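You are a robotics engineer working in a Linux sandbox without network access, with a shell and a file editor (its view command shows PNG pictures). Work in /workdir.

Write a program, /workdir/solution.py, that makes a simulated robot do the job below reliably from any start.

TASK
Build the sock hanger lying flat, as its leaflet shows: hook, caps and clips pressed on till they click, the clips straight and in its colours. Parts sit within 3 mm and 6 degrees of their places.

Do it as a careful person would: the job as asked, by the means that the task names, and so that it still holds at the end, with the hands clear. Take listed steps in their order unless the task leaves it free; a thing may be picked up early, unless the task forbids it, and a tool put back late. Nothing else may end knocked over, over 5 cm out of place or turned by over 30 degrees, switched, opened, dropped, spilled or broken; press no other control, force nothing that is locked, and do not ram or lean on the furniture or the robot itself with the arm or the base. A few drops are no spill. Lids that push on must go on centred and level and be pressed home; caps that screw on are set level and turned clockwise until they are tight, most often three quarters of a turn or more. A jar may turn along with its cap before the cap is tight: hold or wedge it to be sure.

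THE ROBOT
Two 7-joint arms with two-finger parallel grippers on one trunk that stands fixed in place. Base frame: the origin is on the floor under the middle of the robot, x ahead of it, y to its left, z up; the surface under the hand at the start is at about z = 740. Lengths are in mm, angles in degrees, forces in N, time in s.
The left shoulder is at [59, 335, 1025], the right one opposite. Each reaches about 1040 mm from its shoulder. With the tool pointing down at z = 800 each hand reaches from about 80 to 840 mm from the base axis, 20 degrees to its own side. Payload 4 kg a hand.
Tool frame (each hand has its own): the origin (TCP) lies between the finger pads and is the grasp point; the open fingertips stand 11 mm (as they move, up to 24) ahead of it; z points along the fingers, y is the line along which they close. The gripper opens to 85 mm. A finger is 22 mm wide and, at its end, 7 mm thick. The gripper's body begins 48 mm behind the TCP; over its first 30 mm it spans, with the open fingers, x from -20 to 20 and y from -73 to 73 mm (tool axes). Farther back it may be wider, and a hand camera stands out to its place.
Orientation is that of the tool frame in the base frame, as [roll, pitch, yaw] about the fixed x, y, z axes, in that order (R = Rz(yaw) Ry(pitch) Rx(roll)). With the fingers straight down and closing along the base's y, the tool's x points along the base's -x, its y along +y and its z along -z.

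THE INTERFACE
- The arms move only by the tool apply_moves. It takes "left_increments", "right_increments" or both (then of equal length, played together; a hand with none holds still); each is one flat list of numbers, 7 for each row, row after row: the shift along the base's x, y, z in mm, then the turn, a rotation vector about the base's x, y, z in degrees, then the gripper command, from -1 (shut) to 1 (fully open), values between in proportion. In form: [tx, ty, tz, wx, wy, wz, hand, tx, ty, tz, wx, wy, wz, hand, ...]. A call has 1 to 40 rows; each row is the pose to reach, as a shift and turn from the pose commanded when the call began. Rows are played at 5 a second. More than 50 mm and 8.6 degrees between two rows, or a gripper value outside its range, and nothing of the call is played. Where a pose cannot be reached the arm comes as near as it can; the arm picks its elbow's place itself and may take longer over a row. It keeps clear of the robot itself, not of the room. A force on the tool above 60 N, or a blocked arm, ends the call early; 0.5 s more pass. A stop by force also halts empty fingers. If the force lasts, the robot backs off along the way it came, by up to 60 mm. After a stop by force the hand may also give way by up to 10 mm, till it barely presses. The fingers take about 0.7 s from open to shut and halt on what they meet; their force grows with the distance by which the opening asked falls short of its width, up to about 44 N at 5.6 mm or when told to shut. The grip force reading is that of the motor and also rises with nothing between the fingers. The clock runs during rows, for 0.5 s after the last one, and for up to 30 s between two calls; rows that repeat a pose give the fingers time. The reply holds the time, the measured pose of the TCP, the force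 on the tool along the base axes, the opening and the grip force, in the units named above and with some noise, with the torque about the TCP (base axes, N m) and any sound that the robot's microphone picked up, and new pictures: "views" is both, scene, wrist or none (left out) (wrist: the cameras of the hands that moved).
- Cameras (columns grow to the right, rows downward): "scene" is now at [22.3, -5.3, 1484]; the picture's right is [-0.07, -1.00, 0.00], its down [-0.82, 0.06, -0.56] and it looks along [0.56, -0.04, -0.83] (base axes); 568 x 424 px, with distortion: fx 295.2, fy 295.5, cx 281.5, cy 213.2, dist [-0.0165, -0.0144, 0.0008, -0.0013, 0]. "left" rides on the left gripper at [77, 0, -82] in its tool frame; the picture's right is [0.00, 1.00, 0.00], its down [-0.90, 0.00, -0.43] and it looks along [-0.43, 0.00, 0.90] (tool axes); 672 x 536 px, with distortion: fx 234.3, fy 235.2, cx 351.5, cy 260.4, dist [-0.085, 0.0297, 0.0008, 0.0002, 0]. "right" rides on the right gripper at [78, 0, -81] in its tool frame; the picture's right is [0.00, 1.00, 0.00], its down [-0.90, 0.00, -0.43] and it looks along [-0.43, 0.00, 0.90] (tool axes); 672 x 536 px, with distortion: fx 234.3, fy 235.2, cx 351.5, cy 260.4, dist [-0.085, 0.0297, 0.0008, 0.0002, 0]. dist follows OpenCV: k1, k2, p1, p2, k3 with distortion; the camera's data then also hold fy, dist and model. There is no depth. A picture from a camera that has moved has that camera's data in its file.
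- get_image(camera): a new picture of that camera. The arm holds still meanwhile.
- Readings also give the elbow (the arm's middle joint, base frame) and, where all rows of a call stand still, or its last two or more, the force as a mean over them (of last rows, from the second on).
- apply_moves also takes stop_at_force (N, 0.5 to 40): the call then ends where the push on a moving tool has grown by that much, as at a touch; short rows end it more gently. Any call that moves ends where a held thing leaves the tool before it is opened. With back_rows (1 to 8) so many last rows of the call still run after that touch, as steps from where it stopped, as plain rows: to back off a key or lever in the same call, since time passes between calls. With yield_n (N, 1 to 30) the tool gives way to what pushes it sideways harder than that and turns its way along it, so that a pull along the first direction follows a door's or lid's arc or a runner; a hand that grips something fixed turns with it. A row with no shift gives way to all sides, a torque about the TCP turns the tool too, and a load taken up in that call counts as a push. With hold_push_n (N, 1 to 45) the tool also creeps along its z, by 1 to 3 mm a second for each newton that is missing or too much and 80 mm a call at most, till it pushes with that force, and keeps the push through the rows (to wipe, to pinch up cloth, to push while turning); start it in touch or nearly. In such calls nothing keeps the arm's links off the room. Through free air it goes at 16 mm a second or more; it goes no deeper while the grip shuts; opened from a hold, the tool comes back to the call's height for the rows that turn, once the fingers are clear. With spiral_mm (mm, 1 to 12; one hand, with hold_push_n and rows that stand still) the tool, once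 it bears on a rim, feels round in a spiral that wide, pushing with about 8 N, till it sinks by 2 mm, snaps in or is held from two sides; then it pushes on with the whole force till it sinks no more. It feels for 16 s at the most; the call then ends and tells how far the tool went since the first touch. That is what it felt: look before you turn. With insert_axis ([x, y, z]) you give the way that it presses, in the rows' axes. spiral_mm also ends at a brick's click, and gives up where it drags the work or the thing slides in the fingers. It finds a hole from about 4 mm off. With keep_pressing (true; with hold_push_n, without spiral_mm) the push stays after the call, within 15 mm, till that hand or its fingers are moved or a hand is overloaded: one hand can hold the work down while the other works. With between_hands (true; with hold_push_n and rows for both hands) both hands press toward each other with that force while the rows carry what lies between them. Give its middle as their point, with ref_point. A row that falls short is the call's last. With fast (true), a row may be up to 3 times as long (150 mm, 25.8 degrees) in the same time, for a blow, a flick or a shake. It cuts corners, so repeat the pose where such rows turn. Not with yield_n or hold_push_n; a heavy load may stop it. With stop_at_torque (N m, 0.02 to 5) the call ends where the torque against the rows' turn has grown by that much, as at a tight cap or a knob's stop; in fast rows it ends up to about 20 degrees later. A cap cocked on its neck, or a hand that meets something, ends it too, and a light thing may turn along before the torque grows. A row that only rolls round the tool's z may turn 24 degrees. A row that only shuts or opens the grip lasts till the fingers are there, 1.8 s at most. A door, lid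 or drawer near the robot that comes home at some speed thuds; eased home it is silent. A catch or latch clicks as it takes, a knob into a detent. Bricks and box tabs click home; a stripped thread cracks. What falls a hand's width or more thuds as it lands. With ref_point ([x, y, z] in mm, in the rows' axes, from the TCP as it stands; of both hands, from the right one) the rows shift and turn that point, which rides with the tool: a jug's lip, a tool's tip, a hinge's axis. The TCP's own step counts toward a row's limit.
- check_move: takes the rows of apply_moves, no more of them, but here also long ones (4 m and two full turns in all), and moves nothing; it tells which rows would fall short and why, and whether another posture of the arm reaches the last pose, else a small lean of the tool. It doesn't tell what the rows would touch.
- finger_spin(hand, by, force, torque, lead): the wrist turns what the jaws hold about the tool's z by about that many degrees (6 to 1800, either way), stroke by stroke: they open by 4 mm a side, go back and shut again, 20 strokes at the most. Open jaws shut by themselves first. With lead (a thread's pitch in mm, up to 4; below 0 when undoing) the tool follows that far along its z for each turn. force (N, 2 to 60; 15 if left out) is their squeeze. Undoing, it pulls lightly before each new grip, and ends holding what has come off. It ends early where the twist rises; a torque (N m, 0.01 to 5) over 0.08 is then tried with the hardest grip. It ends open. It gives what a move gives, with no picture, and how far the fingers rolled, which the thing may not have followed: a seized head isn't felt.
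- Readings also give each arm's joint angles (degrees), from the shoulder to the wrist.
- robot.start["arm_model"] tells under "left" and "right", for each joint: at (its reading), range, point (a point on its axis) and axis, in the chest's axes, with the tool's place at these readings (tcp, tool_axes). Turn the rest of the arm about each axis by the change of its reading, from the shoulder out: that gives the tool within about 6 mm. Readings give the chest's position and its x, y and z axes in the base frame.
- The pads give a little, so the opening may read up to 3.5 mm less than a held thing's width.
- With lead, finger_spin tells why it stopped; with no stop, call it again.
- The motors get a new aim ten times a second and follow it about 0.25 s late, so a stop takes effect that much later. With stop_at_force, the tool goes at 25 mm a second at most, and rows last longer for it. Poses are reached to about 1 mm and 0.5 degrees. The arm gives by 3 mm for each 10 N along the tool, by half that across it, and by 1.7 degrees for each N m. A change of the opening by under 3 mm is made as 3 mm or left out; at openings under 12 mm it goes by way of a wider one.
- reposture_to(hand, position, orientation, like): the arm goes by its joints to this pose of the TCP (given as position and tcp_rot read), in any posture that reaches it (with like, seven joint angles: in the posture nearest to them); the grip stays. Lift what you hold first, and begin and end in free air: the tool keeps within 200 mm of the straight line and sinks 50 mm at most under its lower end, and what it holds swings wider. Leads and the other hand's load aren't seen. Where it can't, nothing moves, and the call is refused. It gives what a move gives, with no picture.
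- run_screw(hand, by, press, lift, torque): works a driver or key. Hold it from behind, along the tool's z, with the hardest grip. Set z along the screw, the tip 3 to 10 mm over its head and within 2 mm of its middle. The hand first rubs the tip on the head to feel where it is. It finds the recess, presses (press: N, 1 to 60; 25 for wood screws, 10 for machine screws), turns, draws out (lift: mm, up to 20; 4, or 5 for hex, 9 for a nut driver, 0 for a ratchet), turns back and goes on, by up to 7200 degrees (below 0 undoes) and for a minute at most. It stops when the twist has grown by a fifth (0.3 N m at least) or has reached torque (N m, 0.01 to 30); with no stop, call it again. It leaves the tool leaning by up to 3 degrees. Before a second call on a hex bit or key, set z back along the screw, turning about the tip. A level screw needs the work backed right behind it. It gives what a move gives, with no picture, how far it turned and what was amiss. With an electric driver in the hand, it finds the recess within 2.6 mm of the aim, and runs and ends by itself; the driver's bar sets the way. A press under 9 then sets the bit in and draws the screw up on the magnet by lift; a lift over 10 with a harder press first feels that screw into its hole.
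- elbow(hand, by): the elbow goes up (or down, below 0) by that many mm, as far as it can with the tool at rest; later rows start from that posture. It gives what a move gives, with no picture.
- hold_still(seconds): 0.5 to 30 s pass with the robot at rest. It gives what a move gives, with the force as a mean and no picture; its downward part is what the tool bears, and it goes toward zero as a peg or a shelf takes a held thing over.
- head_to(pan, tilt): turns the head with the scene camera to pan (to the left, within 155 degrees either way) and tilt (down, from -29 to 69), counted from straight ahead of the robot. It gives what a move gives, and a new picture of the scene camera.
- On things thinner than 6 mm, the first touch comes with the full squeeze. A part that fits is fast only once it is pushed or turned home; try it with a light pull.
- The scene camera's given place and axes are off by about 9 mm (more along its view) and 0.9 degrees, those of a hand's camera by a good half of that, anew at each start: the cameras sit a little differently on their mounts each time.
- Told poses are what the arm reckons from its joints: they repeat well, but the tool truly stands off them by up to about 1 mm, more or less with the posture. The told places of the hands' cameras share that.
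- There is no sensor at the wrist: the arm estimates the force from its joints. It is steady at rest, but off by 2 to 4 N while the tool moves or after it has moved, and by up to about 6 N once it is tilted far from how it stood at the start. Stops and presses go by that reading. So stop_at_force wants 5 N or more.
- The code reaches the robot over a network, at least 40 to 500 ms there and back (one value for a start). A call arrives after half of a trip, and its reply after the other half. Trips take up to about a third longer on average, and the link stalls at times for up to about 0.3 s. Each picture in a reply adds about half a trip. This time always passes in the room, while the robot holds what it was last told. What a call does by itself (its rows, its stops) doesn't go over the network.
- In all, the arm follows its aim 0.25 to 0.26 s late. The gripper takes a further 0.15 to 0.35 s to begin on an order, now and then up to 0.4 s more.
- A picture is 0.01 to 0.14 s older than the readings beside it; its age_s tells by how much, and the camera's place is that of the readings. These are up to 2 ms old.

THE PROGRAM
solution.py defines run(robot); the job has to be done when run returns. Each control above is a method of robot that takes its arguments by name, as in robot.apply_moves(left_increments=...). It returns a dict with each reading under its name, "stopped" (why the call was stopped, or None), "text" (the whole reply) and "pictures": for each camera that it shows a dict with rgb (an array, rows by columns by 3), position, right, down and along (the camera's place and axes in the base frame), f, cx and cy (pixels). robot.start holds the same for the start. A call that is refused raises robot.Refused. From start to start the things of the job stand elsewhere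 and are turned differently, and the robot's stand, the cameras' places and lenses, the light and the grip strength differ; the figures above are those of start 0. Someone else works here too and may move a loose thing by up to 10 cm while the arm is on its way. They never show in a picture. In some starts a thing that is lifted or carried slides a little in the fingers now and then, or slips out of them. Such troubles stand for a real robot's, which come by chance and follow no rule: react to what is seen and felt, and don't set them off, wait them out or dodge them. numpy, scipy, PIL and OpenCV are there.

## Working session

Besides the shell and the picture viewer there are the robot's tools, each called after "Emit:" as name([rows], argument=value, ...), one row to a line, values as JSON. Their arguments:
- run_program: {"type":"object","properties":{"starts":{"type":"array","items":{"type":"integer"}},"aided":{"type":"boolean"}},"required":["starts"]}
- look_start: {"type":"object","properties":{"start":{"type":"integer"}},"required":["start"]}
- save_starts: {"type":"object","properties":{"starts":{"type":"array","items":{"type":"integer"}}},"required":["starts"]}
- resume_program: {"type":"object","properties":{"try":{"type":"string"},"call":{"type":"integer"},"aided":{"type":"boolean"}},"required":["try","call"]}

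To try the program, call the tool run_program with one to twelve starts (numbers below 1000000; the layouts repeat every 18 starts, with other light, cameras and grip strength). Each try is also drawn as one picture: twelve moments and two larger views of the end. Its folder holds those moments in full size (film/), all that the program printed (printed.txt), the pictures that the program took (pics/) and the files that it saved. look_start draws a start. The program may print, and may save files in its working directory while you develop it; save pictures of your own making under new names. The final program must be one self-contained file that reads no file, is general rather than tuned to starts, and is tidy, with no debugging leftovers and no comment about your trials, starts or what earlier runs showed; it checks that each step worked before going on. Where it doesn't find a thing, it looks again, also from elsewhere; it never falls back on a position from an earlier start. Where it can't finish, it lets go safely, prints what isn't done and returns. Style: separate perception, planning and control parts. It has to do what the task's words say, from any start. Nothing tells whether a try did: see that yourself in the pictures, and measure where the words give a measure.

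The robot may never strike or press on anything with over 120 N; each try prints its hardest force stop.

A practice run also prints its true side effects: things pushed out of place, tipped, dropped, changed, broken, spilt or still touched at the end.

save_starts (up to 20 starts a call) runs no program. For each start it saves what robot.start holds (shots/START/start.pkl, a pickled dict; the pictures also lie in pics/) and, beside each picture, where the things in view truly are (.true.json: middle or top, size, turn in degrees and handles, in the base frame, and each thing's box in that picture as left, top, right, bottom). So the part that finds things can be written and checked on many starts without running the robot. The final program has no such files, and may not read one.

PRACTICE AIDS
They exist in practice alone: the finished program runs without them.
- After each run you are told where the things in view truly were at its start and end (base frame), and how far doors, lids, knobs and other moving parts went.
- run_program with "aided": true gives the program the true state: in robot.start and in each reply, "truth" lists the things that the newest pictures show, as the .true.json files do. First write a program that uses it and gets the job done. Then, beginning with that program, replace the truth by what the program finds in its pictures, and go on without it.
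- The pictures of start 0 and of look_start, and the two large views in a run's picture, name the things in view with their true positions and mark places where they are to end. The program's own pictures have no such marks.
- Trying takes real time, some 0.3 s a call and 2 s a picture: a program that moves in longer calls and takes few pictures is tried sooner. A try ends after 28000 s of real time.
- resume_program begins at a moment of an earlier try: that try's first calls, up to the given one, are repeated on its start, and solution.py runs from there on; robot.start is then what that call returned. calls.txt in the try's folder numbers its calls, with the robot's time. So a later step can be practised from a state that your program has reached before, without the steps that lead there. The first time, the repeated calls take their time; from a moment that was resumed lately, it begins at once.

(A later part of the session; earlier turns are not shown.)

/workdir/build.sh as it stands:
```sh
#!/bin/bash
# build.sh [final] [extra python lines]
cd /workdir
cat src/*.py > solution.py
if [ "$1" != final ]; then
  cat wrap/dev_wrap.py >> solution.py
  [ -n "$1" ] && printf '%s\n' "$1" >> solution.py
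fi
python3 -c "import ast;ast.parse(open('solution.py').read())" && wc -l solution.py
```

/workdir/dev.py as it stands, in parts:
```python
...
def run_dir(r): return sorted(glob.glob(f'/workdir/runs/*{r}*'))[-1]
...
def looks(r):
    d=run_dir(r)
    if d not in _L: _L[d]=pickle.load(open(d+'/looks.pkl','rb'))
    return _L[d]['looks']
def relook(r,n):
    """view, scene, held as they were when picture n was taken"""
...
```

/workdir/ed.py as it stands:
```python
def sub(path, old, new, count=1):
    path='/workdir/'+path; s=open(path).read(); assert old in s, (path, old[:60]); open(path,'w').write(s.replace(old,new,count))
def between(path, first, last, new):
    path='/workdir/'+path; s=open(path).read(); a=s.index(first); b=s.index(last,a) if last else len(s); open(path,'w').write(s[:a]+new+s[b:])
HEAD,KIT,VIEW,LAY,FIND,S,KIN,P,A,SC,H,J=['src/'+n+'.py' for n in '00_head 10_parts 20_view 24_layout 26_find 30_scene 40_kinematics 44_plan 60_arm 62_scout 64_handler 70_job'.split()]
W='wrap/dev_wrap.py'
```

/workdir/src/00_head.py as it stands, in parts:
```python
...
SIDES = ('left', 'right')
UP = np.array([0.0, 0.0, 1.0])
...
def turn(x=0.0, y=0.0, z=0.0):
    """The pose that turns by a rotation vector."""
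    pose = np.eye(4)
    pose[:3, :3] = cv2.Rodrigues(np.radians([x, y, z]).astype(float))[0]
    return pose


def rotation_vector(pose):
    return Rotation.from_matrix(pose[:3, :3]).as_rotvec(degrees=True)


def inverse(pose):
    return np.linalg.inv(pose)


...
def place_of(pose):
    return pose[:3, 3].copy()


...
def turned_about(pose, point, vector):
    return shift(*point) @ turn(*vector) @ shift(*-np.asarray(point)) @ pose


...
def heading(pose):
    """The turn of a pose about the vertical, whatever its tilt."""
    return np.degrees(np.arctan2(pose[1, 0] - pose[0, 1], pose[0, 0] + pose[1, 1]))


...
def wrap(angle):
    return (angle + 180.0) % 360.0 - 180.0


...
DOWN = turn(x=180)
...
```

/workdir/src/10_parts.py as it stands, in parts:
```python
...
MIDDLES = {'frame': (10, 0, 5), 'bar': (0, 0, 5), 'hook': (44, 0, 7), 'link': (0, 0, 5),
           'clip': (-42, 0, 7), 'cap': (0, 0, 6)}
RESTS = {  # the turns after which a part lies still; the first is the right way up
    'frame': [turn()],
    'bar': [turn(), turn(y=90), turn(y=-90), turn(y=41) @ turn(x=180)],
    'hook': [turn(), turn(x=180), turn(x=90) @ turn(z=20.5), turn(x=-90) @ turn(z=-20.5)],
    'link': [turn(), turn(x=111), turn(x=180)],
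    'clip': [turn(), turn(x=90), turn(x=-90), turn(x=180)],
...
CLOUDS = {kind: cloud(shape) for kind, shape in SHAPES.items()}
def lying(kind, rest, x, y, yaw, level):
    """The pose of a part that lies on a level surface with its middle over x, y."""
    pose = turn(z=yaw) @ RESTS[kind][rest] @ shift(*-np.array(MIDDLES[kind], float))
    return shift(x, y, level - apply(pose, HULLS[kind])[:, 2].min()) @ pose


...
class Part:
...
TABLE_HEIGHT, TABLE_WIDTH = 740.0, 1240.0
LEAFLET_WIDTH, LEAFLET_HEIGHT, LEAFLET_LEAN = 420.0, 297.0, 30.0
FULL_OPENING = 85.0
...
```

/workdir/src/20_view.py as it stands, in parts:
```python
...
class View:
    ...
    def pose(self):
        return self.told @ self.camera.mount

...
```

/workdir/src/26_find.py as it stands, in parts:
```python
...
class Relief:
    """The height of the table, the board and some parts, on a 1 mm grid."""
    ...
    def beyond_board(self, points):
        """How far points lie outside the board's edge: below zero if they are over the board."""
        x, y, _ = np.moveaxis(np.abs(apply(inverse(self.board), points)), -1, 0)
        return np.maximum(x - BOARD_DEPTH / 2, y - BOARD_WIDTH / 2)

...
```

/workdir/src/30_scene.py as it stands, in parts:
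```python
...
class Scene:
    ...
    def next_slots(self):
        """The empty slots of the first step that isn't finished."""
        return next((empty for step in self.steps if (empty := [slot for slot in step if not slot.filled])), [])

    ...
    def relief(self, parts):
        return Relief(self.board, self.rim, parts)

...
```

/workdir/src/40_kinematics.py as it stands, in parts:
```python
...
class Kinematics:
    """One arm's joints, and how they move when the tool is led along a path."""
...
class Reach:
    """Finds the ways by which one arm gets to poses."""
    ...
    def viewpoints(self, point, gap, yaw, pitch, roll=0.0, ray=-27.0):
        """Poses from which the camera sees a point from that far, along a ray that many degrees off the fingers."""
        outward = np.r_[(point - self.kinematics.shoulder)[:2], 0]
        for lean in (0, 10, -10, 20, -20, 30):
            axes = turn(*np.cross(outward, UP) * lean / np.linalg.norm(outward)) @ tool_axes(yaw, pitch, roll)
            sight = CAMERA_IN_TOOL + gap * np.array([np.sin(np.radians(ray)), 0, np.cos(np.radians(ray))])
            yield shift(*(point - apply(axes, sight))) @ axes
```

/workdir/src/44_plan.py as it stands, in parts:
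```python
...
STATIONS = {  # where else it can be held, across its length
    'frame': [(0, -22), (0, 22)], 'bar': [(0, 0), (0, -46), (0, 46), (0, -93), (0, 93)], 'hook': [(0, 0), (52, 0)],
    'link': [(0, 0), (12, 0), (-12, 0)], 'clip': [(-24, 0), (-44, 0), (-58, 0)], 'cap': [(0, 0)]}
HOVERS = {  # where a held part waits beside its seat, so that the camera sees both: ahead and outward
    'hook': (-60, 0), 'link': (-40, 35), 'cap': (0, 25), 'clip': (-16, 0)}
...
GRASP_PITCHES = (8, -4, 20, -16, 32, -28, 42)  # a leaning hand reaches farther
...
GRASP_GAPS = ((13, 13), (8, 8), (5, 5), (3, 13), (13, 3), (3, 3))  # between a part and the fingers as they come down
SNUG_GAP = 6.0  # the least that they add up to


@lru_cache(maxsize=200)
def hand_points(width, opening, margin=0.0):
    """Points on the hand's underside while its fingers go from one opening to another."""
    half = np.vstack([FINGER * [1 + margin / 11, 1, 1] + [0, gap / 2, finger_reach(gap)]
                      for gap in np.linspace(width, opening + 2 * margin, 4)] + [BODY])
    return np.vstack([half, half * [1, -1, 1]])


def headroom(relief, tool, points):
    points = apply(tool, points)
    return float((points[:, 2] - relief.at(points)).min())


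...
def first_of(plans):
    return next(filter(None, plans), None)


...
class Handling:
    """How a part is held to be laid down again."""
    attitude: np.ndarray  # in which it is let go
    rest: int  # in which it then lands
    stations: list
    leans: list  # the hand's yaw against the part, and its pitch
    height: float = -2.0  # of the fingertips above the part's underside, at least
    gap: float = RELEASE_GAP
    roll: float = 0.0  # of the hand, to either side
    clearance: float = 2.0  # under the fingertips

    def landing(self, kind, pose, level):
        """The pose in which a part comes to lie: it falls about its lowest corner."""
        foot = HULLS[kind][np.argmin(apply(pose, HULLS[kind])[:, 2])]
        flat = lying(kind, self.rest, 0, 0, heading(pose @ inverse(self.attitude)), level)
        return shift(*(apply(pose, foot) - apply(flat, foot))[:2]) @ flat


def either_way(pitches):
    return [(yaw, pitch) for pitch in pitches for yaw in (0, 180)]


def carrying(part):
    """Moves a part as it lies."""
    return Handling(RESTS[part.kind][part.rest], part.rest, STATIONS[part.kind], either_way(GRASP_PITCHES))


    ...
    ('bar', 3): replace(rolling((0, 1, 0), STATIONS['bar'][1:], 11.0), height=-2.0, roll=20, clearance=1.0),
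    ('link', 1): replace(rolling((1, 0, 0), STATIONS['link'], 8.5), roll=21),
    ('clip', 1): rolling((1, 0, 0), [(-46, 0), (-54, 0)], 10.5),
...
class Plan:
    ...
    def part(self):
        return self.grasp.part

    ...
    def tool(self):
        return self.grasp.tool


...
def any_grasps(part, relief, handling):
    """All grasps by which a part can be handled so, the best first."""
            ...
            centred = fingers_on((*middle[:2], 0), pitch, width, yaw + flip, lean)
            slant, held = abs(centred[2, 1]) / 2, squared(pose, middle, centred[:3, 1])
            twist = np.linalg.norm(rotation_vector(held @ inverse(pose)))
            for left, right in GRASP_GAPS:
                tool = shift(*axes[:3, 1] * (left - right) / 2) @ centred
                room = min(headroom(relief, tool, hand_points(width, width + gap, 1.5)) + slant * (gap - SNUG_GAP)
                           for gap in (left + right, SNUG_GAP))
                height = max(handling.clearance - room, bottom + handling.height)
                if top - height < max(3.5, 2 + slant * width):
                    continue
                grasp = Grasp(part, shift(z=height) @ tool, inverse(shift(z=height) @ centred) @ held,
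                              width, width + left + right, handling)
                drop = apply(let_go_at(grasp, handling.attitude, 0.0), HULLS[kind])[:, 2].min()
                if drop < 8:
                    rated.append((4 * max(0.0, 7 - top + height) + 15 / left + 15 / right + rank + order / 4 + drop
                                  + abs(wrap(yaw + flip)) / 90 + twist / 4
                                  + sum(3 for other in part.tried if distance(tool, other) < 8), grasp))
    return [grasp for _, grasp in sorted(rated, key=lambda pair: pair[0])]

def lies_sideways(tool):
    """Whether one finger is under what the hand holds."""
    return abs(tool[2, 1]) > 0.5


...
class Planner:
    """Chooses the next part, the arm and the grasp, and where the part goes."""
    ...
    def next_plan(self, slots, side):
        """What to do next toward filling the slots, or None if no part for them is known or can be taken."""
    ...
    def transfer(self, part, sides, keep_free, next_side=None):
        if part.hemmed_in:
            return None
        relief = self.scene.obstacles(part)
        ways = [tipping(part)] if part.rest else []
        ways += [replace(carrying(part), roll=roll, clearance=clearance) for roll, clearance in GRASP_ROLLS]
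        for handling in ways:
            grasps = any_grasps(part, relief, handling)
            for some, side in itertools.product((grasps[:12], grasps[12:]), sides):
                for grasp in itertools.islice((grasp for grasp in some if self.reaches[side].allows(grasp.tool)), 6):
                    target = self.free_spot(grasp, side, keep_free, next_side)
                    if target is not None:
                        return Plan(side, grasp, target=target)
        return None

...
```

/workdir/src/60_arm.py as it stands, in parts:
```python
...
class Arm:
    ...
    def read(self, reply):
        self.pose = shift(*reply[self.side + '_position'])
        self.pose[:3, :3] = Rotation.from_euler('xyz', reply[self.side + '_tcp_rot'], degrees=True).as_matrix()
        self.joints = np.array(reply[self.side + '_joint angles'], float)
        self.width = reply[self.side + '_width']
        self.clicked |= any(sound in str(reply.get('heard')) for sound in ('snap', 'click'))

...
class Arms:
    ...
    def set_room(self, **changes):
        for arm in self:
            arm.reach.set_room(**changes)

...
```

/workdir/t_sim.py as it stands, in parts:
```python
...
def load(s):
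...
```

```bash
cd /workdir && sed -n 335,384p runs/085_start59/log.txt | cut -c1-200; grep -n "pick G(grey link" -A6 runs/085_start{5,77,185}/log.txt | cut -c1-190 | head -90; grep -h " w0\.\| w-0\| w1\.[0-9] " runs/085_start59/log.txt | head -5 | cut -c1-150
```

```text
> pick G(grey link r0 [852.4 -489.9 739.8 h91.0 t0.0] s0.66 tool[845.6 -486.0 771.2 y-91.7 p19.5 r15.3] w12.0 o22.0)
  #167 340s r 6 [845.7 -485.5 795.2 y-91.6 p19.3 r15.4] F [-0. -0.  1.] w22.6 J [ 2 74 27] E -324   
  #168 picture 169_right
  THERE True grey link r0 [852.4 -489.9 739.8 h91.0 t0.0] s0.66 view169
  #169 342s r 7 [846.3 -485.9 773.0 y-91.6 p19.3 r15.4] F [-1. -0.  4.] w22.6 J [ 2 76 27] E -324 {'stop_at_force': 8}  
  #170 344s r 1 [845.5 -486.5 771.6 y-91.6 p19.3 r15.4] F [-0.  0.  3.] w18.5 J [ 2 76 27] E -324   
  #171 345s r 2 [845.8 -486.1 771.4 y-91.5 p19.7 r15.1] F [ 0. -1.  3.] w18.1 J [ 2 76 28] E -323 {'stop_at_force': 8}  
  #172 346s r 1 [846.9 -485.6 774.8 y-91.4 p19.8 r15.4] F [-0.  0.  5.] w13.3 J [ 2 76 28] E -322   
  #173 348s r 7 [846.8 -486.4 825.9 y-91.5 p19.7 r15.1] F [ 0. -0.  1.] w13.3 J [ 1 73 28] E -328   
> lay_down [755.6 -485.9 748.8 h-0.0 t0.0]
  #174 352s r 15 [751.2 -485.4 825.1 y0.1 p20.4 r0.4] F [-0.  2.  1.] w13.3 J [-20  54 -10] E -449   
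  #175 picture 176_right
  held grey link r0 [759.2 -485.5 793.0 h-2.0 t4.0] s0.36 moved [3.55 0.02 3.36] [ 0.6   4.02 -1.9 ]
  observe view176 [ 755.59 -485.91  753.76] 100 (0.8s)
  #176 355s r 2 [750.8 -485.7 805.3 y0.1 p20.1 r-0.0] F [-1.  0.  1.] w13.3 J [-19  55  -9] E -449   
  #177 357s r 7 [751.2 -485.6 783.4 y0.1 p20.1 r-0.0] F [-0.  1.  2.] w13.3 J [-19  57  -9] E -451 {'stop_at_force': 8}  
  #178 358s r 1 [751.1 -485.5 783.4 y0.1 p20.1 r-0.0] F [-0.  1.  2.] w22.9 J [-19  57  -9] E -451   
  #179 360s r 6 [751.0 -485.6 816.9 y0.1 p20.1 r-0.0] F [ 0.  1. -1.] w22.9 J [-19  54  -9] E -448   
> next_plan
< next_plan Plan(right G(grey link r0 [755.5 -485.9 748.8 h-0.2 t0.0] s0.66 tool[753.2 -485.9 777.0 y-0.2 p12.0 r-0.0] w12.0 o28.0) -> <the right link>) (0.0s)
> look_at grey link r0 [755.5 -485.9 748.8 h-0.2 t0.0] s0.66 -0.18
  #180 362s r 3 [745.1 -486.1 836.1 y0.0 p12.0 r0.1] F [-0.  0.  2.] w85.1 J [-17  56  -7] E -439   
  #181 picture 182_right
  observe view182 [ 755.5  -485.9   753.76] 110 (1.1s)
     fresh grey link r1 [759.2 -488.9 759.0 h179.6 t111.0] s0.78 moved [ 3.67 -2.97 10.26]
> next_plan
< next_plan Plan(right G(grey link r1 [759.2 -488.9 759.0 h179.6 t111.0] s0.78 tool[759.3 -474.2 780.0 y-0.4 p-0.0 r-21.0] w16.4 o42.4) -> [541.8 89.0 755.2 h60.0 t42.5]) (0.3s)
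> pick G(grey link r1 [759.2 -488.9 759.0 h179.6 t111.0] s0.78 tool[759.3 -474.2 780.0 y-0.4 p-0.0 r-21.0] w16.4 o42.4)
  #182 366s r 8 [759.2 -474.1 808.1 y-0.5 p0.3 r-21.1] F [-0.  0.  1.] w42.9 J [-1 69  7] E -343   
  #183 picture 184_right
  THERE True grey link r1 [759.2 -488.9 759.0 h179.6 t111.0] s0.78 view184
  #184 369s r 8 [759.2 -474.1 783.6 y-0.4 p-0.1 r-20.7] F [1. 2. 1.] w42.9 J [-1 71  7] E -344 {'stop_at_force': 8}  
  #185 370s r 1 [759.1 -474.1 784.0 y-0.4 p-0.1 r-20.8] F [1. 1. 1.] w22.9 J [-1 71  7] E -344   
  #186 372s r 3 [758.9 -474.4 779.8 y-0.4 p-0.1 r-21.5] F [1. 2. 1.] w22.9 J [-1 72  7] E -341 {'stop_at_force': 8}  
  #187 373s r 1 [758.9 -474.4 779.8 y-0.4 p-0.1 r-21.5] F [1. 1. 1.] w13.3 J [-1 72  7] E -341   
  #188 375s r 6 [759.0 -474.5 821.6 y-0.4 p0.0 r-21.5] F [ 1.  0. -1.] w13.3 J [-1 69  7] E -342   
> lay_down [541.8 89.0 755.2 h60.0 t42.5]
  #189 377s r 2 [758.9 -474.3 834.3 y-0.4 p-0.1 r-21.5] F [1. 1. 1.] w13.3 J [-1 68  7] E -342   
  #190 383s r 26 [607.0 -94.2 834.6 y160.0 p-0.1 r24.6] F [ 0. -0.  0.] w12.9 J [ 24  69 -26] E -174   
  #191 386s r 14 [529.6 96.8 834.6 y-119.7 p0.1 r47.1] F [ 0. -1.  3.] w12.9 J [ 52  62 -24] E -44   
  #192 picture 193_right
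  held grey link r1 [541.2 89.2 813.3 h60.9 t42.2] s0.73 moved [-0.42 -0.   -0.26] [-0.22 -0.32  0.87]
  observe view193 [539.76  90.16 753.76] 100 (0.5s)
  #193 388s r 2 [530.6 96.4 798.6 y-119.9 p0.7 r47.0] F [ 0. -1.  2.] w12.9 J [ 52  65 -23] E -32   
  #194 391s r 8 [530.7 97.4 777.0 y-120.2 p0.6 r47.2] F [-0.  0.  3.] w13.3 J [ 53  68 -22] E -25 {'stop_at_force': 8} STOP es on the row's line, as far along as the tool got 
  #195 392s r 1 [530.9 97.2 777.5 y-120.2 p0.6 r47.3] F [-0.  0.  3.] w19.6 J [ 53  67 -22] E -25   
  #196 395s r 12 [514.4 106.9 834.8 y-120.2 p0.6 r47.2] F [ 0. -1.  3.] w19.6 J [ 54  62 -23] E -33   
> next_plan
< next_plan Plan(right G(grey link r0 [540.2 90.7 748.8 h59.9 t0.0] s0.78 tool[539.0 88.7 777.0 y59.9 p12.0 r-0.0] w12.0 o28.0) -> <the right link>) (0.0s)
> look_at grey link r0 [540.2 90.7 748.8 h59.9 t0.0] s0.78 59.95
runs/085_start5/log.txt:266:> pick G(grey link r0 [728.3 355.3 749.0 h173.6 t0.0] s0.73 tool[726.1 355.6 777.2 y-6.4 p12.0 r-0.0] w12.0 o28.0)
runs/085_start5/log.txt-267-  #138 256s l 5 [726.1 355.1 800.7 y-6.2 p12.1 r-0.0] F [-0.  1.  1.] w27.6 J [-4 54 -3] E 362   
runs/085_start5/log.txt-268-  #139 picture 140_left
runs/085_start5/log.txt-269-  THERE True grey link r0 [728.3 355.3 749.0 h173.6 t0.0] s0.73 view140
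runs/085_start5/log.txt-270-  #140 258s l 7 [726.0 355.0 777.1 y-6.2 p12.1 r-0.0] F [-1.  1. -0.] w27.6 J [-4 56 -3] E 363 {'stop_at_force': 8}  
runs/085_start5/log.txt-271-  #141 259s l 1 [726.5 356.0 777.1 y-6.2 p12.1 r-0.0] F [-0.  1. -1.] w12.0 J [-5 56 -3] E 363   
runs/085_start5/log.txt-272-  #142 261s l 6 [726.7 355.9 819.1 y-6.2 p12.1 r-0.0] F [-2.  1. -2.] w12.0 J [-5 52 -3] E 362   
--
runs/085_start5/log.txt:309:> pick G(grey link r0 [845.9 -498.6 740.0 h97.1 t0.0] s0.61 tool[837.1 -505.1 772.0 y-85.8 p31.7 r10.5] w12.0 o28.0)
runs/085_start5/log.txt-310-  #159 291s r 3 [817.8 -481.5 880.9 y-93.0 p15.2 r19.9] F [-0. -2.  1.] w28.8 J [ 5 60 32] E -304   
runs/085_start5/log.txt-311-  #160 293s r reposture_to [818.1 -481.7 881.0 y-93.0 p15.1 r19.7] F [ 0. -1.  1.] w28.8 J [-5 58  3] E -365   
runs/085_start5/log.txt-312-  #161 295s r 8 [836.4 -505.0 796.5 y-85.9 p31.6 r10.8] F [-1. -0. -1.] w28.8 J [ 1 75 12] E -328   
runs/085_start5/log.txt-313-  #162 picture 163_right
runs/085_start5/log.txt-314-  THERE True grey link r0 [845.9 -498.6 740.0 h97.1 t0.0] s0.61 view163
runs/085_start5/log.txt-315-  #163 298s r 7 [837.4 -505.5 775.1 y-86.0 p31.6 r11.0] F [-1. -2.  3.] w28.8 J [ 1 76 12] E -327 {'stop_at_force': 8}  
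--
runs/085_start5/log.txt:351:> pick G(grey link r0 [853.9 -498.6 740.0 h89.9 t0.0] s0.70 tool[847.1 -494.6 771.4 y-92.7 p19.5 r15.3] w12.0 o22.0)
runs/085_start5/log.txt-352-  #177 333s r 18 [846.5 -494.6 795.4 y-92.9 p19.4 r15.3] F [-0. -2. -0.] w22.4 J [ 1 75 31] E -327   
runs/085_start5/log.txt-353-  #178 335s r 7 [847.1 -494.9 773.0 y-92.9 p19.4 r15.3] F [-1. -1.  2.] w22.4 J [ 1 77 31] E -327 {'stop_at_force': 8}  
runs/085_start5/log.txt-354-  #179 336s r 1 [846.8 -494.9 771.8 y-92.9 p19.4 r15.3] F [-0. -1.  2.] w18.4 J [ 1 77 31] E -326   
runs/085_start5/log.txt-355-  #180 337s r 2 [846.9 -494.8 770.7 y-92.9 p19.4 r15.3] F [-1. -0.  1.] w18.4 J [ 1 77 31] E -326 {'stop_at_force': 8}  
runs/085_start5/log.txt-356-  #181 338s r 1 [848.5 -494.4 775.3 y-92.8 p19.5 r15.6] F [-0. -1.  3.] w13.2 J [ 1 77 31] E -326   
runs/085_start5/log.txt-357-  #182 340s r 7 [847.8 -494.8 825.4 y-92.9 p19.4 r15.3] F [ 0. -1.  1.] w13.2 J [ 1 74 31] E -332   
--
runs/085_start5/log.txt:376:> pick G(grey link r1 [752.6 -489.3 759.2 h179.1 t111.0] s0.77 tool[752.9 -474.6 780.2 y-0.9 p0.0 r-21.0] w16.4 o42.4)
runs/085_start5/log.txt-377-  #191 356s r 8 [752.1 -474.4 807.0 y-1.0 p0.1 r-21.0] F [ 1. -2.  0.] w42.4 J [ 0 68 10] E -336   
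runs/085_start5/log.txt-378-  #192 358s r 7 [753.1 -474.5 784.1 y-1.0 p0.1 r-21.0] F [-1. -0.  1.] w42.4 J [ 0 70 10] E -336 {'stop_at_force': 8}  
runs/085_start5/log.txt-379-  #193 359s r 1 [753.1 -474.6 784.1 y-1.0 p0.1 r-21.0] F [-1. -0.  1.] w22.4 J [ 0 70 10] E -336   
runs/085_start5/log.txt-380-  #194 360s r 3 [752.9 -474.5 780.1 y-1.0 p0.1 r-21.0] F [-0. -1.  1.] w22.4 J [ 0 70 10] E -336 {'stop_at_force': 8}  
runs/085_start5/log.txt-381-  #195 362s r 1 [752.9 -474.6 780.4 y-0.9 p0.1 r-21.0] F [-0. -1.  1.] w13.2 J [ 0 70 10] E -336   
runs/085_start5/log.txt-382-  #196 363s r 6 [752.9 -475.3 822.2 y-1.0 p0.1 r-21.0] F [0. 0. 1.] w13.2 J [ 0 68 10] E -337   
--
runs/085_start5/log.txt:405:> pick G(grey link r0 [542.1 88.9 749.0 h-120.3 t0.0] s0.82 tool[541.0 86.9 777.2 y59.7 p12.0 r-0.0] w12.0 o28.0)
runs/085_start5/log.txt-406-  #209 396s r 5 [540.8 86.2 801.2 y59.6 p12.0 r0.2] F [-0. -2.  0.] w27.6 J [ 33  51 -11] E -158   
runs/085_start5/log.txt-407-  #210 398s r 7 [541.0 86.5 777.5 y59.6 p12.0 r0.2] F [-0. -1.  2.] w27.6 J [ 33  53 -11] E -152 {'stop_at_force': 8}  
runs/085_start5/log.txt-408-  #211 399s r 1 [541.0 86.6 777.7 y59.6 p12.0 r0.2] F [-0. -1.  2.] w12.0 J [ 33  53 -11] E -152   
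runs/085_start5/log.txt-409-  #212 401s r 6 [541.5 87.1 819.8 y59.7 p12.0 r0.2] F [ 0. -1.  3.] w12.0 J [ 33  50 -12] E -162   
runs/085_start5/log.txt-410-> mount <the right link>
runs/085_start5/log.txt-411-  #213 404s r 12 [600.7 -252.5 809.8 y-0.2 p12.0 r-0.1] F [-2. -2.  1.] w12.0 J [14 40  7] E -270   
--
runs/085_start77/log.txt:261:> pick G(grey link r0 [727.7 356.2 748.9 h173.6 t0.0] s0.74 tool[725.4 356.5 777.2 y-6.4 p12.0 r-0.0] w12.0 o28.0)
runs/085_start77/log.txt-262-  #128 242s l 5 [725.6 356.6 801.4 y-6.2 p12.0 r-0.2] F [-2.  0.  1.] w27.9 J [-5 54 -3] E 364   
runs/085_start77/log.txt-263-  #129 picture 130_left
runs/085_start77/log.txt-264-  THERE True grey link r0 [727.7 356.2 748.9 h173.6 t0.0] s0.74 view130
runs/085_start77/log.txt-265-  #130 245s l 8 [725.7 356.4 777.1 y-6.2 p12.0 r-0.2] F [-1. -2.  1.] w27.9 J [-5 56 -3] E 364 {'stop_at_force': 8}  
runs/085_start77/log.txt-266-  #131 246s l 1 [725.7 356.4 777.4 y-6.8 p12.0 r-0.1] F [-2. -1.  1.] w12.0 J [-5 56 -3] E 365   
runs/085_start77/log.txt-267-  #132 248s l 6 [725.0 356.3 819.3 y-6.7 p12.0 r-0.2] F [-1.  1.  1.] w12.0 J [-5 52 -3] E 364   
--
runs/085_start77/log.txt:304:> pick G(grey link r0 [847.4 -497.3 739.9 h97.0 t0.0] s0.63 tool[838.5 -503.9 771.9 y-85.9 p31.7 r10.5] w12.0 o28.0)
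runs/085_start77/log.txt-305-  #149 278s r 3 [819.7 -478.4 880.1 y-93.5 p15.0 r20.1] F [ 1. -0.  1.] w27.9 J [ 6 60 33] E -301   
runs/085_start77/log.txt-306-  #150 280s r reposture_to [819.6 -478.5 880.0 y-93.5 p14.9 r20.2] F [-0. -1. -1.] w27.9 J [-5 58  3] E -364   
runs/085_start77/log.txt-307-  #151 282s r 8 [838.1 -503.6 796.3 y-85.9 p31.9 r10.6] F [-1. -1.  0.] w27.9 J [ 1 76 12] E -327   
runs/085_start77/log.txt-308-  #152 picture 153_right
runs/085_start77/log.txt-309-  THERE True grey link r0 [847.4 -497.3 739.9 h97.0 t0.0] s0.63 view153
runs/085_start77/log.txt-310-  #153 285s r 7 [839.6 -504.0 774.9 y-86.0 p31.6 r10.5] F [0. 1. 5.] w28.3 J [ 1 78 12] E -329 {'stop_at_force': 8}  
--
runs/085_start77/log.txt:341:> pick G(grey link r0 [854.0 -495.8 739.9 h91.6 t0.0] s0.65 tool[847.2 -492.9 771.1 y89.5 p-15.6 r-15.2] w12.0 o28.0)
runs/085_start77/log.txt-342-  #168 316s r 8 [846.9 -492.8 796.0 y89.7 p-15.3 r-15.1] F [0. 0. 1.] w28.3 J [-8 74 -4] E -389   
runs/085_start77/log.txt-343-  #169 picture 170_right
runs/085_start77/log.txt-344-  THERE True grey link r0 [854.0 -495.8 739.9 h91.6 t0.0] s0.65 view170
runs/085_start77/log.txt-345-  #170 318s r 7 [847.1 -493.0 773.6 y89.3 p-15.7 r-14.8] F [-0.  0.  5.] w28.3 J [-7 76 -4] E -387 {'stop_at_force': 8}  
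runs/085_start77/log.txt-346-  #171 320s r 1 [846.8 -492.9 772.4 y89.3 p-15.7 r-14.8] F [0. 0. 4.] w18.5 J [-7 76 -4] E -387   
runs/085_start77/log.txt-347-  #172 321s r 2 [847.5 -493.7 771.4 y89.7 p-15.6 r-15.5] F [-1. -0.  2.] w18.5 J [-8 75 -4] E -388 {'stop_at_force': 8}  
--
runs/085_start77/log.txt:368:> pick G(grey link r1 [577.1 -421.3 759.2 h-1.0 t111.0] s0.85 tool[576.8 -436.0 780.2 y-1.0 p-0.0 r21.0] w16.4 o42.4)
runs/085_start77/log.txt-369-  #183 341s r 8 [577.1 -436.2 807.6 y-0.9 p0.0 r20.9] F [-0. -1. -0.] w42.4 J [-28  50  -9] E -485   
runs/085_start77/log.txt-370-  #184 picture 185_right
runs/085_start77/log.txt-371-  THERE True grey link r1 [577.1 -421.3 759.2 h-1.0 t111.0] s0.85 view185
runs/085_start77/log.txt-372-  #185 343s r 7 [577.0 -435.9 783.8 y-0.9 p0.0 r20.9] F [-0. -0.  1.] w42.4 J [-28  52  -9] E -489 {'stop_at_force': 8}  
runs/085_start77/log.txt-373-  #186 344s r 1 [577.0 -435.9 784.0 y-0.9 p0.0 r20.9] F [-0. -0.  1.] w22.4 J [-28  52  -9] E -489   
runs/085_start77/log.txt-374-  #187 346s r 3 [576.9 -435.9 780.2 y-0.9 p0.0 r20.9] F [ 2. -2. -0.] w22.4 J [-28  52  -9] E -490 {'stop_at_force': 8}  
--
runs/085_start77/log.txt:396:> pick G(grey link r0 [577.1 -422.9 748.9 h1.1 t0.0] s0.74 tool[574.8 -422.9 777.2 y1.1 p12.0 r-0.0] w12.0 o28.0)
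runs/085_start77/log.txt-397-  #199 367s r 5 [575.2 -422.9 801.0 y1.1 p11.9 r-0.0] F [-1. -0.  2.] w27.9 J [-14  39  -4] E -402   
runs/085_start77/log.txt-398-  #200 picture 201_right
runs/085_start77/log.txt-399-  THERE True grey link r0 [577.1 -422.9 748.9 h1.1 t0.0] s0.74 view201
runs/085_start77/log.txt-400-  #201 370s r 7 [574.4 -423.0 777.2 y1.1 p11.9 r-0.1] F [-0. -0.  2.] w27.9 J [-14  42  -4] E -406 {'stop_at_force': 8}  
runs/085_start77/log.txt-401-  #202 371s r 1 [574.4 -423.0 777.2 y1.1 p11.9 r-0.1] F [-1. -0.  2.] w12.0 J [-14  42  -4] E -405   
runs/085_start77/log.txt-402-  #203 373s r 6 [574.3 -422.6 819.2 y1.1 p11.9 r-0.1] F [-0. -0. -1.] w12.0 J [-14  37  -4] E -399   
--
runs/085_start185/log.txt:265:> pick G(grey link r0 [727.9 356.2 749.4 h-6.5 t0.0] s0.81 tool[725.6 356.5 777.6 y-6.5 p12.0 r-0.0] w12.0 o28.0)
runs/085_start185/log.txt-266-  #136 292s l 5 [725.5 357.2 801.6 y-6.2 p12.2 r0.1] F [-1.  1.  1.] w28.3 J [-5 54 -3] E 363   
runs/085_start185/log.txt-267-  #137 picture 138_left
runs/085_start185/log.txt-268-  THERE True grey link r0 [727.9 356.2 749.4 h-6.5 t0.0] s0.81 view138
runs/085_start185/log.txt-269-  #138 294s l 7 [725.4 356.6 777.5 y-6.7 p12.1 r0.1] F [-1. -1.  1.] w28.3 J [-5 56 -3] E 364 {'stop_at_force': 8}  
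runs/085_start185/log.txt-270-  #139 296s l 1 [725.5 356.6 777.9 y-6.7 p12.1 r0.1] F [-1. -1.  1.] w12.0 J [-5 56 -3] E 364   
runs/085_start185/log.txt-271-  #140 298s l 6 [725.4 356.3 819.9 y-6.7 p12.1 r0.1] F [-2. -1. -0.] w12.0 J [-5 52 -3] E 363   
--
runs/085_start185/log.txt:309:> pick G(grey link r0 [846.4 -497.0 740.4 h96.2 t0.0] s0.61 tool[837.5 -503.4 772.4 y-86.7 p31.7 r10.5] w12.0 o28.0)
runs/085_start185/log.txt-310-  #158 334s r 3 [818.7 -476.8 880.2 y-93.7 p14.5 r19.4] F [-1. -1. -0.] w28.3 J [ 5 61 31] E -306   
      #109 228s r 1 [749.7 -66.2 815.0 y0.0 p10.2 r0.1] F [ 0.  1. -1.] w0.0 J [28 66 21] E -151   
      #110 230s r 3 [750.5 -66.9 799.4 y1.8 p9.9 r-0.0] F [1. 2. 2.] w0.0 J [28 67 21] E -152   
      #111 232s r 11 [751.2 -66.6 789.7 y1.8 p10.0 r0.1] F [-1.  2.  6.] w0.0 J [28 68 20] E -151 {'stop_at_force': 8}  
        #112 235s r 8 [750.8 -66.6 788.2 y1.8 p9.7 r0.0] F [-1.  2. 31.] w0.0 J [28 68 20] E -152 {'hold_push_n': 32}  HEARD snap
        #113 237s r 8 [750.7 -66.6 788.4 y1.6 p9.9 r-0.0] F [-2.  2.  4.] w0.0 J [28 68 20] E -151 {'hold_push_n': 2}  
```

```bash
cd /workdir && cat > t_far.py <<'E'
exec(open('dev.py').read())
def ts(pose):
    y = heading(pose @ DOWN); r = rotation_vector(turn(z=-y) @ pose @ DOWN)
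    return f'[{pose[0,3]:.1f} {pose[1,3]:.1f} {pose[2,3]:.1f} y{y:.1f} p{-r[1]:.1f} r{r[0]:.1f}]'
def setup(run,n):
    v,sc,_=relook(run,n); start=pickle.load(open(run_dir(run)+'/looks.pkl','rb'))['start']
    reaches={s:Reach(Kinematics(start,s),s) for s in SIDES}
    for s,o in itertools.permutations(SIDES):
        reaches[s].set_room(middle=sc.board[1,3],half_width=TABLE_WIDTH/2-10,leaflet=sc.leaflet,leaflet_width=LEAFLET_WIDTH+20)
    for s,o in itertools.permutations(SIDES): reaches[s].set_room(other_hand=place_of(reaches[o].parking)+[30,0,0])
    return v,sc,Planner(sc,reaches)
def tell(plan):
    if plan is None: return 'None'
    if isinstance(plan,Nudge): return f'Nudge {ts(plan.tool)} {plan.stroke}'
    g=plan.grasp; held=g.tool@g.grip
    return f'{plan.side} {ts(g.tool)} w{g.width:.1f} o{g.opening:.1f} rest->{g.handling.rest} roll{g.handling.roll} at {inverse(g.grip)[0,3]:.0f}'
if __name__=='__main__':
    p=json.load(open('runs/086_start203/pics/205_right.json'))
    R=np.array([p['right'],p['down'],p['along']]).T; C=np.array([[0,1,0],[-.9,0,-.43],[-.43,0,.9]]).T
    T=np.eye(4); T[:3,:3]=Rotation.from_matrix(R@C.T).as_matrix(); T[:3,3]=np.array(p['position'])-T[:3,:3]@[78,0,-81]; print('203 above',ts(T))
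    v,sc,pl=setup('085_start59',169); print(sc.board[:3,3],heading(sc.board))
    link=[q for q in sc.loose if q.kind=='link'][0]
    for x,y,yaw in ((854,-494,91),(851,-494,91),(857,-494,89),(977,-488,-76)):
        link.pose=lying('link',1,x,y,yaw,sc.level-9); link.rest=1; t=time.time()
        print(x,y,link.pose[:3,2],tell(pl.next_plan(sc.next_slots(),'right')),f'{time.time()-t:.1f}s')
E
python3 t_far.py; grep -n "class Relief" -A75 src/*.py | cut -d- -f3- | head -100
```

```text
203 above [846.0 -500.4 795.5 y88.9 p7.7 r-19.0]
[659.71 -65.88 748.76] -0.016991299807114828
854 -494 [ 0.93  0.02 -0.36] right [846.8 -494.1 771.0 y91.0 p0.0 r-21.0] w16.4 o32.4 rest->0 roll21 at 0 0.3s
851 -494 [ 0.93  0.02 -0.36] right [848.8 -494.0 771.0 y91.0 p0.0 r-21.0] w16.4 o32.4 rest->0 roll21 at 0 0.2s
857 -494 [ 0.93 -0.02 -0.36] right [849.8 -493.9 771.0 y89.0 p-0.0 r-21.0] w16.4 o32.4 rest->0 roll21 at -0 0.2s
977 -488 [-0.91 -0.23 -0.36] None 0.4s
src/26_find.py:11:class Relief:
    """The height of the table, the board and some parts, on a 1 mm grid."""
    CORNER, SIZE = np.array([100, -900]), (1000, 1800)

    def __init__(self, board, rim, parts=()):
        self.board, self.rim = board, rim
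        self.heights = np.full(self.SIZE, board[2, 3] - BOARD_THICKNESS, np.float32)
        solids = [apply(board, box(-BOARD_DEPTH / 2, BOARD_DEPTH / 2, -BOARD_WIDTH / 2, BOARD_WIDTH / 2, 0, 0)[0])]
        solids += [apply(part.pose, solid) for part in parts for solid in SHAPES[part.kind]]
        for solid in sorted(solids, key=lambda solid: solid[:, 2].max()):
            corners = np.round((solid[:, :2] - self.CORNER)[:, ::-1] * 16).astype(np.int32)
            cv2.fillConvexPoly(self.heights, cv2.convexHull(corners), float(solid[:, 2].max()), cv2.LINE_8, 4)

    def look_up(self, grid, points):
        index = np.clip(np.round(points[..., :2] - self.CORNER).astype(int), 0, np.array(self.SIZE) - 1)
        return grid[index[..., 0], index[..., 1]]

    def at(self, points):
        return self.look_up(self.heights, points)

    @cached_property
    def footing(self):
        return cv2.erode(self.heights, np.ones((3, 3)))

    @cached_property
    def spaces(self):
        level = self.board[2, 3]
        bare = (np.abs(self.heights - level) < 0.01) | (np.abs(self.heights - level + BOARD_THICKNESS) < 0.01)
        return cv2.distanceTransform(np.uint8(bare), cv2.DIST_L2, 3)

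    def space(self, points):
        """The level distance to the nearest part."""
        return self.look_up(self.spaces, points)

    def crowds(self, part):
        return self.space(apply(part.pose, CLOUDS[part.kind][::5])).min() < ROOM_ROUND_WORK

    def beyond_board(self, points):
        """How far points lie outside the board's edge: below zero if they are over the board."""
        x, y, _ = np.moveaxis(np.abs(apply(inverse(self.board), points)), -1, 0)
        return np.maximum(x - BOARD_DEPTH / 2, y - BOARD_WIDTH / 2)

    def bears(self, part):
        """Whether a part lies wholly over the board."""
        return self.beyond_board(apply(part.pose, HULLS[part.kind])).max() < 0

    def on_table(self, points):
        x, y, _ = np.moveaxis(apply(inverse(self.board), points), -1, 0)
        return (-self.rim < x + BOARD_DEPTH / 2) & (x < BOARD_DEPTH / 2 + 200) & (abs(y) < TABLE_WIDTH / 2 - 25)

    def settle(self, kind, rest, x, y, yaw):
        """The pose in which a part comes to lie lowest with its middle over x, y."""
        pose = lying(kind, rest, x, y, yaw, 0.0)
        middle, points = apply(pose, MIDDLES[kind]), apply(pose, CLOUDS[kind])
        under = self.look_up(self.footing, middle + 0.9 * (points - middle))  # what barely overlaps an edge slips off
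        if np.ptp(under) == 0:
            return shift(z=under[0]) @ pose
        slopes = np.linspace(-0.45, 0.45, 31)
        slopes = np.array(list(itertools.product(slopes, slopes)), np.float32)
        bearing = points[:, 2] < points[:, 2].min() + 11
        arms = np.float32(apply(turn(z=-yaw), points - middle)[bearing, :2])
        depths = np.float32(under - points[:, 2])[bearing]
        lifts = np.hstack([(depths - some @ arms.T).max(1) for some in np.array_split(slopes, 31)])
        best = np.argmin(lifts + np.linalg.norm(slopes, axis=1))
        tilt = apply(turn(z=yaw), np.degrees(np.arctan([slopes[best, 1], -slopes[best, 0], 0])))
        return shift(z=lifts[best]) @ turned_about(pose, middle, tilt)


def telling(view, relief, colour, hidden):
    """The pixels at which a colour would show. Grey does so only against the board."""
    clear = (view.clear > 0) & ~hidden
    if colour == 'grey':
        clear &= view.remembered('board', lambda: grown(view.mask(BOARD, relief.board), -3))
    return clear
```

```bash
cd /workdir && python3 - <<'E'
from ed import *
sub(P,"""HOVERS = {""","""LINK_EYES = [(46, 0), (-46, 0)]
HOVERS = {""")
sub(P,"""SNUG_GAP = 6.0  # the least that they add up to
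""","""SNUG_GAP = 6.0  # the least that they add up to
FAR_PITCHES, FAR_SKEWS = (32, 42, 52, 60), (0, 15, -15, 30, -30, 45, -45, 60, -60)
""")
sub(P,"""    clearance: float = 2.0  # under the fingertips
""","""    clearance: float = 2.0  # under the fingertips
    most_twist: float = 90.0  # that the jaws may give the part as they shut
""")
sub(P,'''    """Moves a part as it lies."""
    return Handling(RESTS[part.kind][part.rest], part.rest, STATIONS[part.kind], either_way(GRASP_PITCHES))
''','''    """Moves a part as it lies. A link on its side is held by an eye: its square middle would be gripped cornerwise."""
    stations = LINK_EYES if (part.kind, part.rest) == ('link', 1) else STATIONS[part.kind]
    return Handling(RESTS[part.kind][part.rest], part.rest, stations, either_way(GRASP_PITCHES))
''')
sub(P,"8.5), roll=21),","8.5), roll=21, most_twist=30),")
sub(P,"""                if top - height < max(3.5, 2 + slant * width):
""","""                if top - height < max(3.5, 2 + slant * width) or twist > handling.most_twist:
""")
sub(P,'''def lies_sideways(tool):''','''def far_grasps(part, relief, skew):
    """Grasps by a hand that leans far and is turned against a part. The jaws swing that round as they shut."""
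    poses = [turned_about(part.pose, part.middle, share * skew * UP) for share in (0.3, 0.6, 1.0)]
    if relief.beyond_board(part.middle) < 0 or min(headroom(relief, pose, CLOUDS[part.kind]) for pose in poses) < -3:
        return []
    handling = replace(carrying(part), stations=[MIDDLES[part.kind][:2]], leans=either_way(FAR_PITCHES))
    itself = Relief(relief.board, relief.rim, [part])

    def fits(grasp):
        return min(headroom(itself, grasp.tool, hand_points(grasp.opening - 10, grasp.opening)),
                   headroom(relief, grasp.tool, hand_points(grasp.width, grasp.opening, 1.5))) > 0.5

    grasps = [first_of(filter(fits, (replace(grasp, part=part, opening=opening) for opening in (45, 65, FULL_OPENING))))
              for grasp in any_grasps(replace(part, pose=poses[-1]), relief, handling)]
    return list(filter(None, grasps))


def lies_sideways(tool):''')
sub(P,"""        for handling in ways:
            grasps = any_grasps(part, relief, handling)
            for some""","""        for grasps in itertools.chain((any_grasps(part, relief, handling) for handling in ways),
                                      (far_grasps(part, relief, skew) for skew in FAR_SKEWS)):
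            for some""")
sub(KIN,"for lean in (0, 10, -10, 20, -20, 30):","for lean in (0, 10, -10, 20, -20, 30, 45):")
E
python3 t_far.py
cat > t_far2.py <<'E'
__name__='x'; exec(open('t_far.py').read())
v,sc,pl=setup('085_start59',169)
sc.loose=[q for q in sc.loose if q.kind!='link']; base=list(sc.loose)
for kind,colour,rest in (('link','grey',1),('link','grey',0),('clip','red',0),('cap','black',0),('cap','black',1),('hook','teal',0)):
  for x in (880,920,960,1000,1030):
    out=[]
    for yaw in (0,45,80,110):
        q=Part(kind,colour,lying(kind,rest,x,-490,yaw,sc.level-9),rest); sc.loose=base+[q]; t=time.time()
        p=pl.transfer(q,['right','left'],[]) 
        out.append('None' if p is None else (lambda g,y:f"sk{wrap(2*(y-yaw))/2:4.0f} p{-rotation_vector(turn(z=-y)@g.tool@DOWN)[1]:3.0f} r{g.handling.roll:2.0f} o{g.opening:2.0f} {time.time()-t:.0f}s")(p.grasp,heading(p.tool@DOWN)))
    print(kind,rest,x,' | '.join(out),flush=True)
E
python3 t_far2.py
```

```text
203 above [846.0 -500.4 795.5 y88.9 p7.7 r-19.0]
[659.71 -65.88 748.76] -0.016991299807114828
854 -494 [ 0.93  0.02 -0.36] right [844.1 -446.7 770.0 y-90.1 p7.8 r15.0] w10.6 o20.6 rest->1 roll15 at 47 0.3s
851 -494 [ 0.93  0.02 -0.36] right [842.4 -536.2 771.0 y-91.7 p19.5 r15.3] w10.6 o36.6 rest->1 roll15 at -42 0.3s
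857 -494 [ 0.93 -0.02 -0.36] right [848.5 -444.7 770.7 y86.9 p-15.6 r-15.2] w10.6 o26.6 rest->1 roll15 at 49 0.3s
977 -488 [-0.91 -0.23 -0.36] right [965.9 -483.0 766.4 y-31.0 p52.0 r-0.0] w16.4 o65.0 rest->1 roll0.0 at -12 0.5sTraceback (most recent call last):
  File "/workdir/t_far2.py", line 1, in <module>
    __name__='x'; exec(open('t_far.py').read())
                  ~~~~^^^^^^^^^^^^^^^^^^^^^^^^^
  File "<string>", line 1, in <module>
  File "<string>", line 2, in <module>
  File "/workdir/src/10_parts.py", line 113, in <module>
    @dataclass(eq=False)
     ~~~~~~~~~^^^^^^^^^^
    return _process_class(cls, init, repr, eq, order, unsafe_hash,
                          frozen, match_args, kw_only, slots,
                          weakref_slot)
    and _is_type(type, cls, dataclasses, dataclasses.KW_ONLY,
        ~~~~~~~~^^^^^^^^^^^^^^^^^^^^^^^^^^^^^^^^^^^^^^^^^^^^^
                 _is_kw_only))):
                 ^^^^^^^^^^^^
    ns = sys.modules.get(cls.__module__).__dict__
         ^^^^^^^^^^^^^^^^^^^^^^^^^^^^^^^^^^^^^^^^
AttributeError: 'NoneType' object has no attribute '__dict__'. Did you mean: '__dir__'?
```

```bash
cd /workdir && sed -i "s/^__name__='x'; exec(open('t_far.py').read())/exec(open('t_far.py').read().split('if __name__')[0])/" t_far2.py && python3 t_far2.py
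```

```text
link 1 880 sk   0 p 20 r 0 o37 0s | sk   2 p 20 r10 o37 0s | sk  -2 p  8 r24 o37 0s | sk  -2 p 20 r10 o37 0s
link 1 920 sk   0 p 42 r 0 o37 0s | sk   4 p 31 r15 o37 0s | sk  45 p 60 r 0 o45 1s | sk  -4 p 31 r15 o37 0s
link 1 960 sk   0 p 32 r 0 o37 0s | sk   6 p-26 r24 o37 0s | sk  60 p 52 r 0 o65 1s | sk  -7 p 30 r24 o37 0s
link 1 1000 sk   0 p 42 r 0 o37 0s | sk -45 p 52 r 0 o65 1s | None | sk  45 p 52 r 0 o65 0s
link 1 1030 sk   6 p 41 r15 o37 0s | None | None | None
link 0 880 sk   0 p 32 r 0 o38 0s | sk   3 p 32 r10 o38 0s | sk   2 p  8 r24 o38 1s | sk  -4 p 42 r10 o38 0s
link 0 920 sk   0 p 32 r 0 o38 0s | sk   6 p 41 r15 o38 0s | sk  45 p 60 r 0 o45 1s | sk  -5 p 31 r19 o38 1s
link 0 960 sk   0 p 42 r 0 o38 0s | sk -30 p 52 r 0 o45 1s | sk  60 p 52 r 0 o65 1s | sk  30 p 52 r 0 o45 1s
link 0 1000 sk   0 p 52 r 0 o45 1s | sk -45 p 52 r 0 o65 1s | None | sk  45 p 52 r 0 o45 1s
link 0 1030 None | None | None | None
clip 0 880 sk   0 p 32 r 0 o44 0s | sk   3 p 32 r10 o44 0s | sk  45 p 42 r 0 o65 1s | sk  -3 p 32 r10 o44 0s
clip 0 920 sk   0 p 42 r 0 o44 0s | sk   6 p 41 r15 o42 0s | sk  45 p 60 r 0 o45 1s | sk  -5 p 31 r19 o44 0s
clip 0 960 sk   0 p 42 r 0 o42 0s | sk -30 p 52 r 0 o45 1s | sk  60 p 52 r 0 o65 1s | sk  30 p 52 r 0 o45 0s
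clip 0 1000 sk   6 p 41 r15 o32 0s | sk -45 p 52 r 0 o65 1s | None | sk  45 p 52 r 0 o65 1s
clip 0 1030 None | None | None | None
cap 0 880 sk   0 p 32 r 0 o42 0s | sk -30 p 32 r 0 o42 0s | sk  90 p 32 r 0 o42 0s | sk  60 p 32 r 0 o42 0s
cap 0 920 sk   0 p 32 r 0 o42 0s | sk -60 p 32 r 0 o42 0s | sk  90 p 32 r 0 o42 0s | sk  60 p 32 r 0 o42 0s
cap 0 960 sk   0 p 42 r 0 o42 0s | sk -60 p 42 r 0 o42 0s | sk  90 p 42 r 0 o42 0s | sk  60 p 42 r 0 o42 0s
cap 0 1000 sk   0 p 52 r 0 o45 1s | sk -45 p 52 r 0 o45 2s | sk -75 p 52 r 0 o45 2s | sk  75 p 52 r 0 o45 1s
cap 0 1030 None | None | None | None
cap 1 880 sk   0 p 32 r 0 o42 0s | sk   3 p 32 r10 o42 0s | sk   2 p  8 r24 o42 0s | sk  -4 p 42 r10 o42 0s
cap 1 920 sk   0 p 32 r 0 o42 0s | sk   6 p 41 r15 o42 0s | sk  45 p 60 r 0 o45 0s | sk  -5 p 31 r19 o42 0s
cap 1 960 sk   0 p 42 r 0 o42 0s | sk   9 p 39 r24 o32 0s | sk  60 p 52 r 0 o45 0s | sk  30 p 52 r 0 o45 0s
cap 1 1000 sk   0 p 52 r 0 o45 0s | sk -45 p 52 r 0 o45 0s | None | sk  45 p 52 r 0 o45 0s
cap 1 1030 None | None | None | None
hook 0 880 sk   0 p 32 r 0 o77 0s | sk   2 p 20 r10 o25 0s | sk   2 p  8 r24 o41 0s | sk  -4 p 31 r15 o41 0s
hook 0 920 sk   0 p 42 r 0 o77 0s | sk   4 p 31 r15 o41 0s | sk  45 p 60 r 0 o85 0s | sk  15 p 60 r 0 o65 0s
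hook 0 960 sk   0 p 42 r 0 o77 0s | sk -30 p 52 r 0 o85 1s | sk  60 p 52 r 0 o85 0s | sk  30 p 52 r 0 o85 0s
hook 0 1000 sk   0 p 42 r 0 o41 0s | sk -45 p 52 r 0 o85 0s | None | sk  45 p 52 r 0 o85 0s
hook 0 1030 sk   7 p 40 r19 o31 0s | None | None | None
```

```bash
cd /workdir && ./build.sh 'MOST_TROUBLES = 6; MOST_STEPS = 26'
```

```text
3004 solution.py
```

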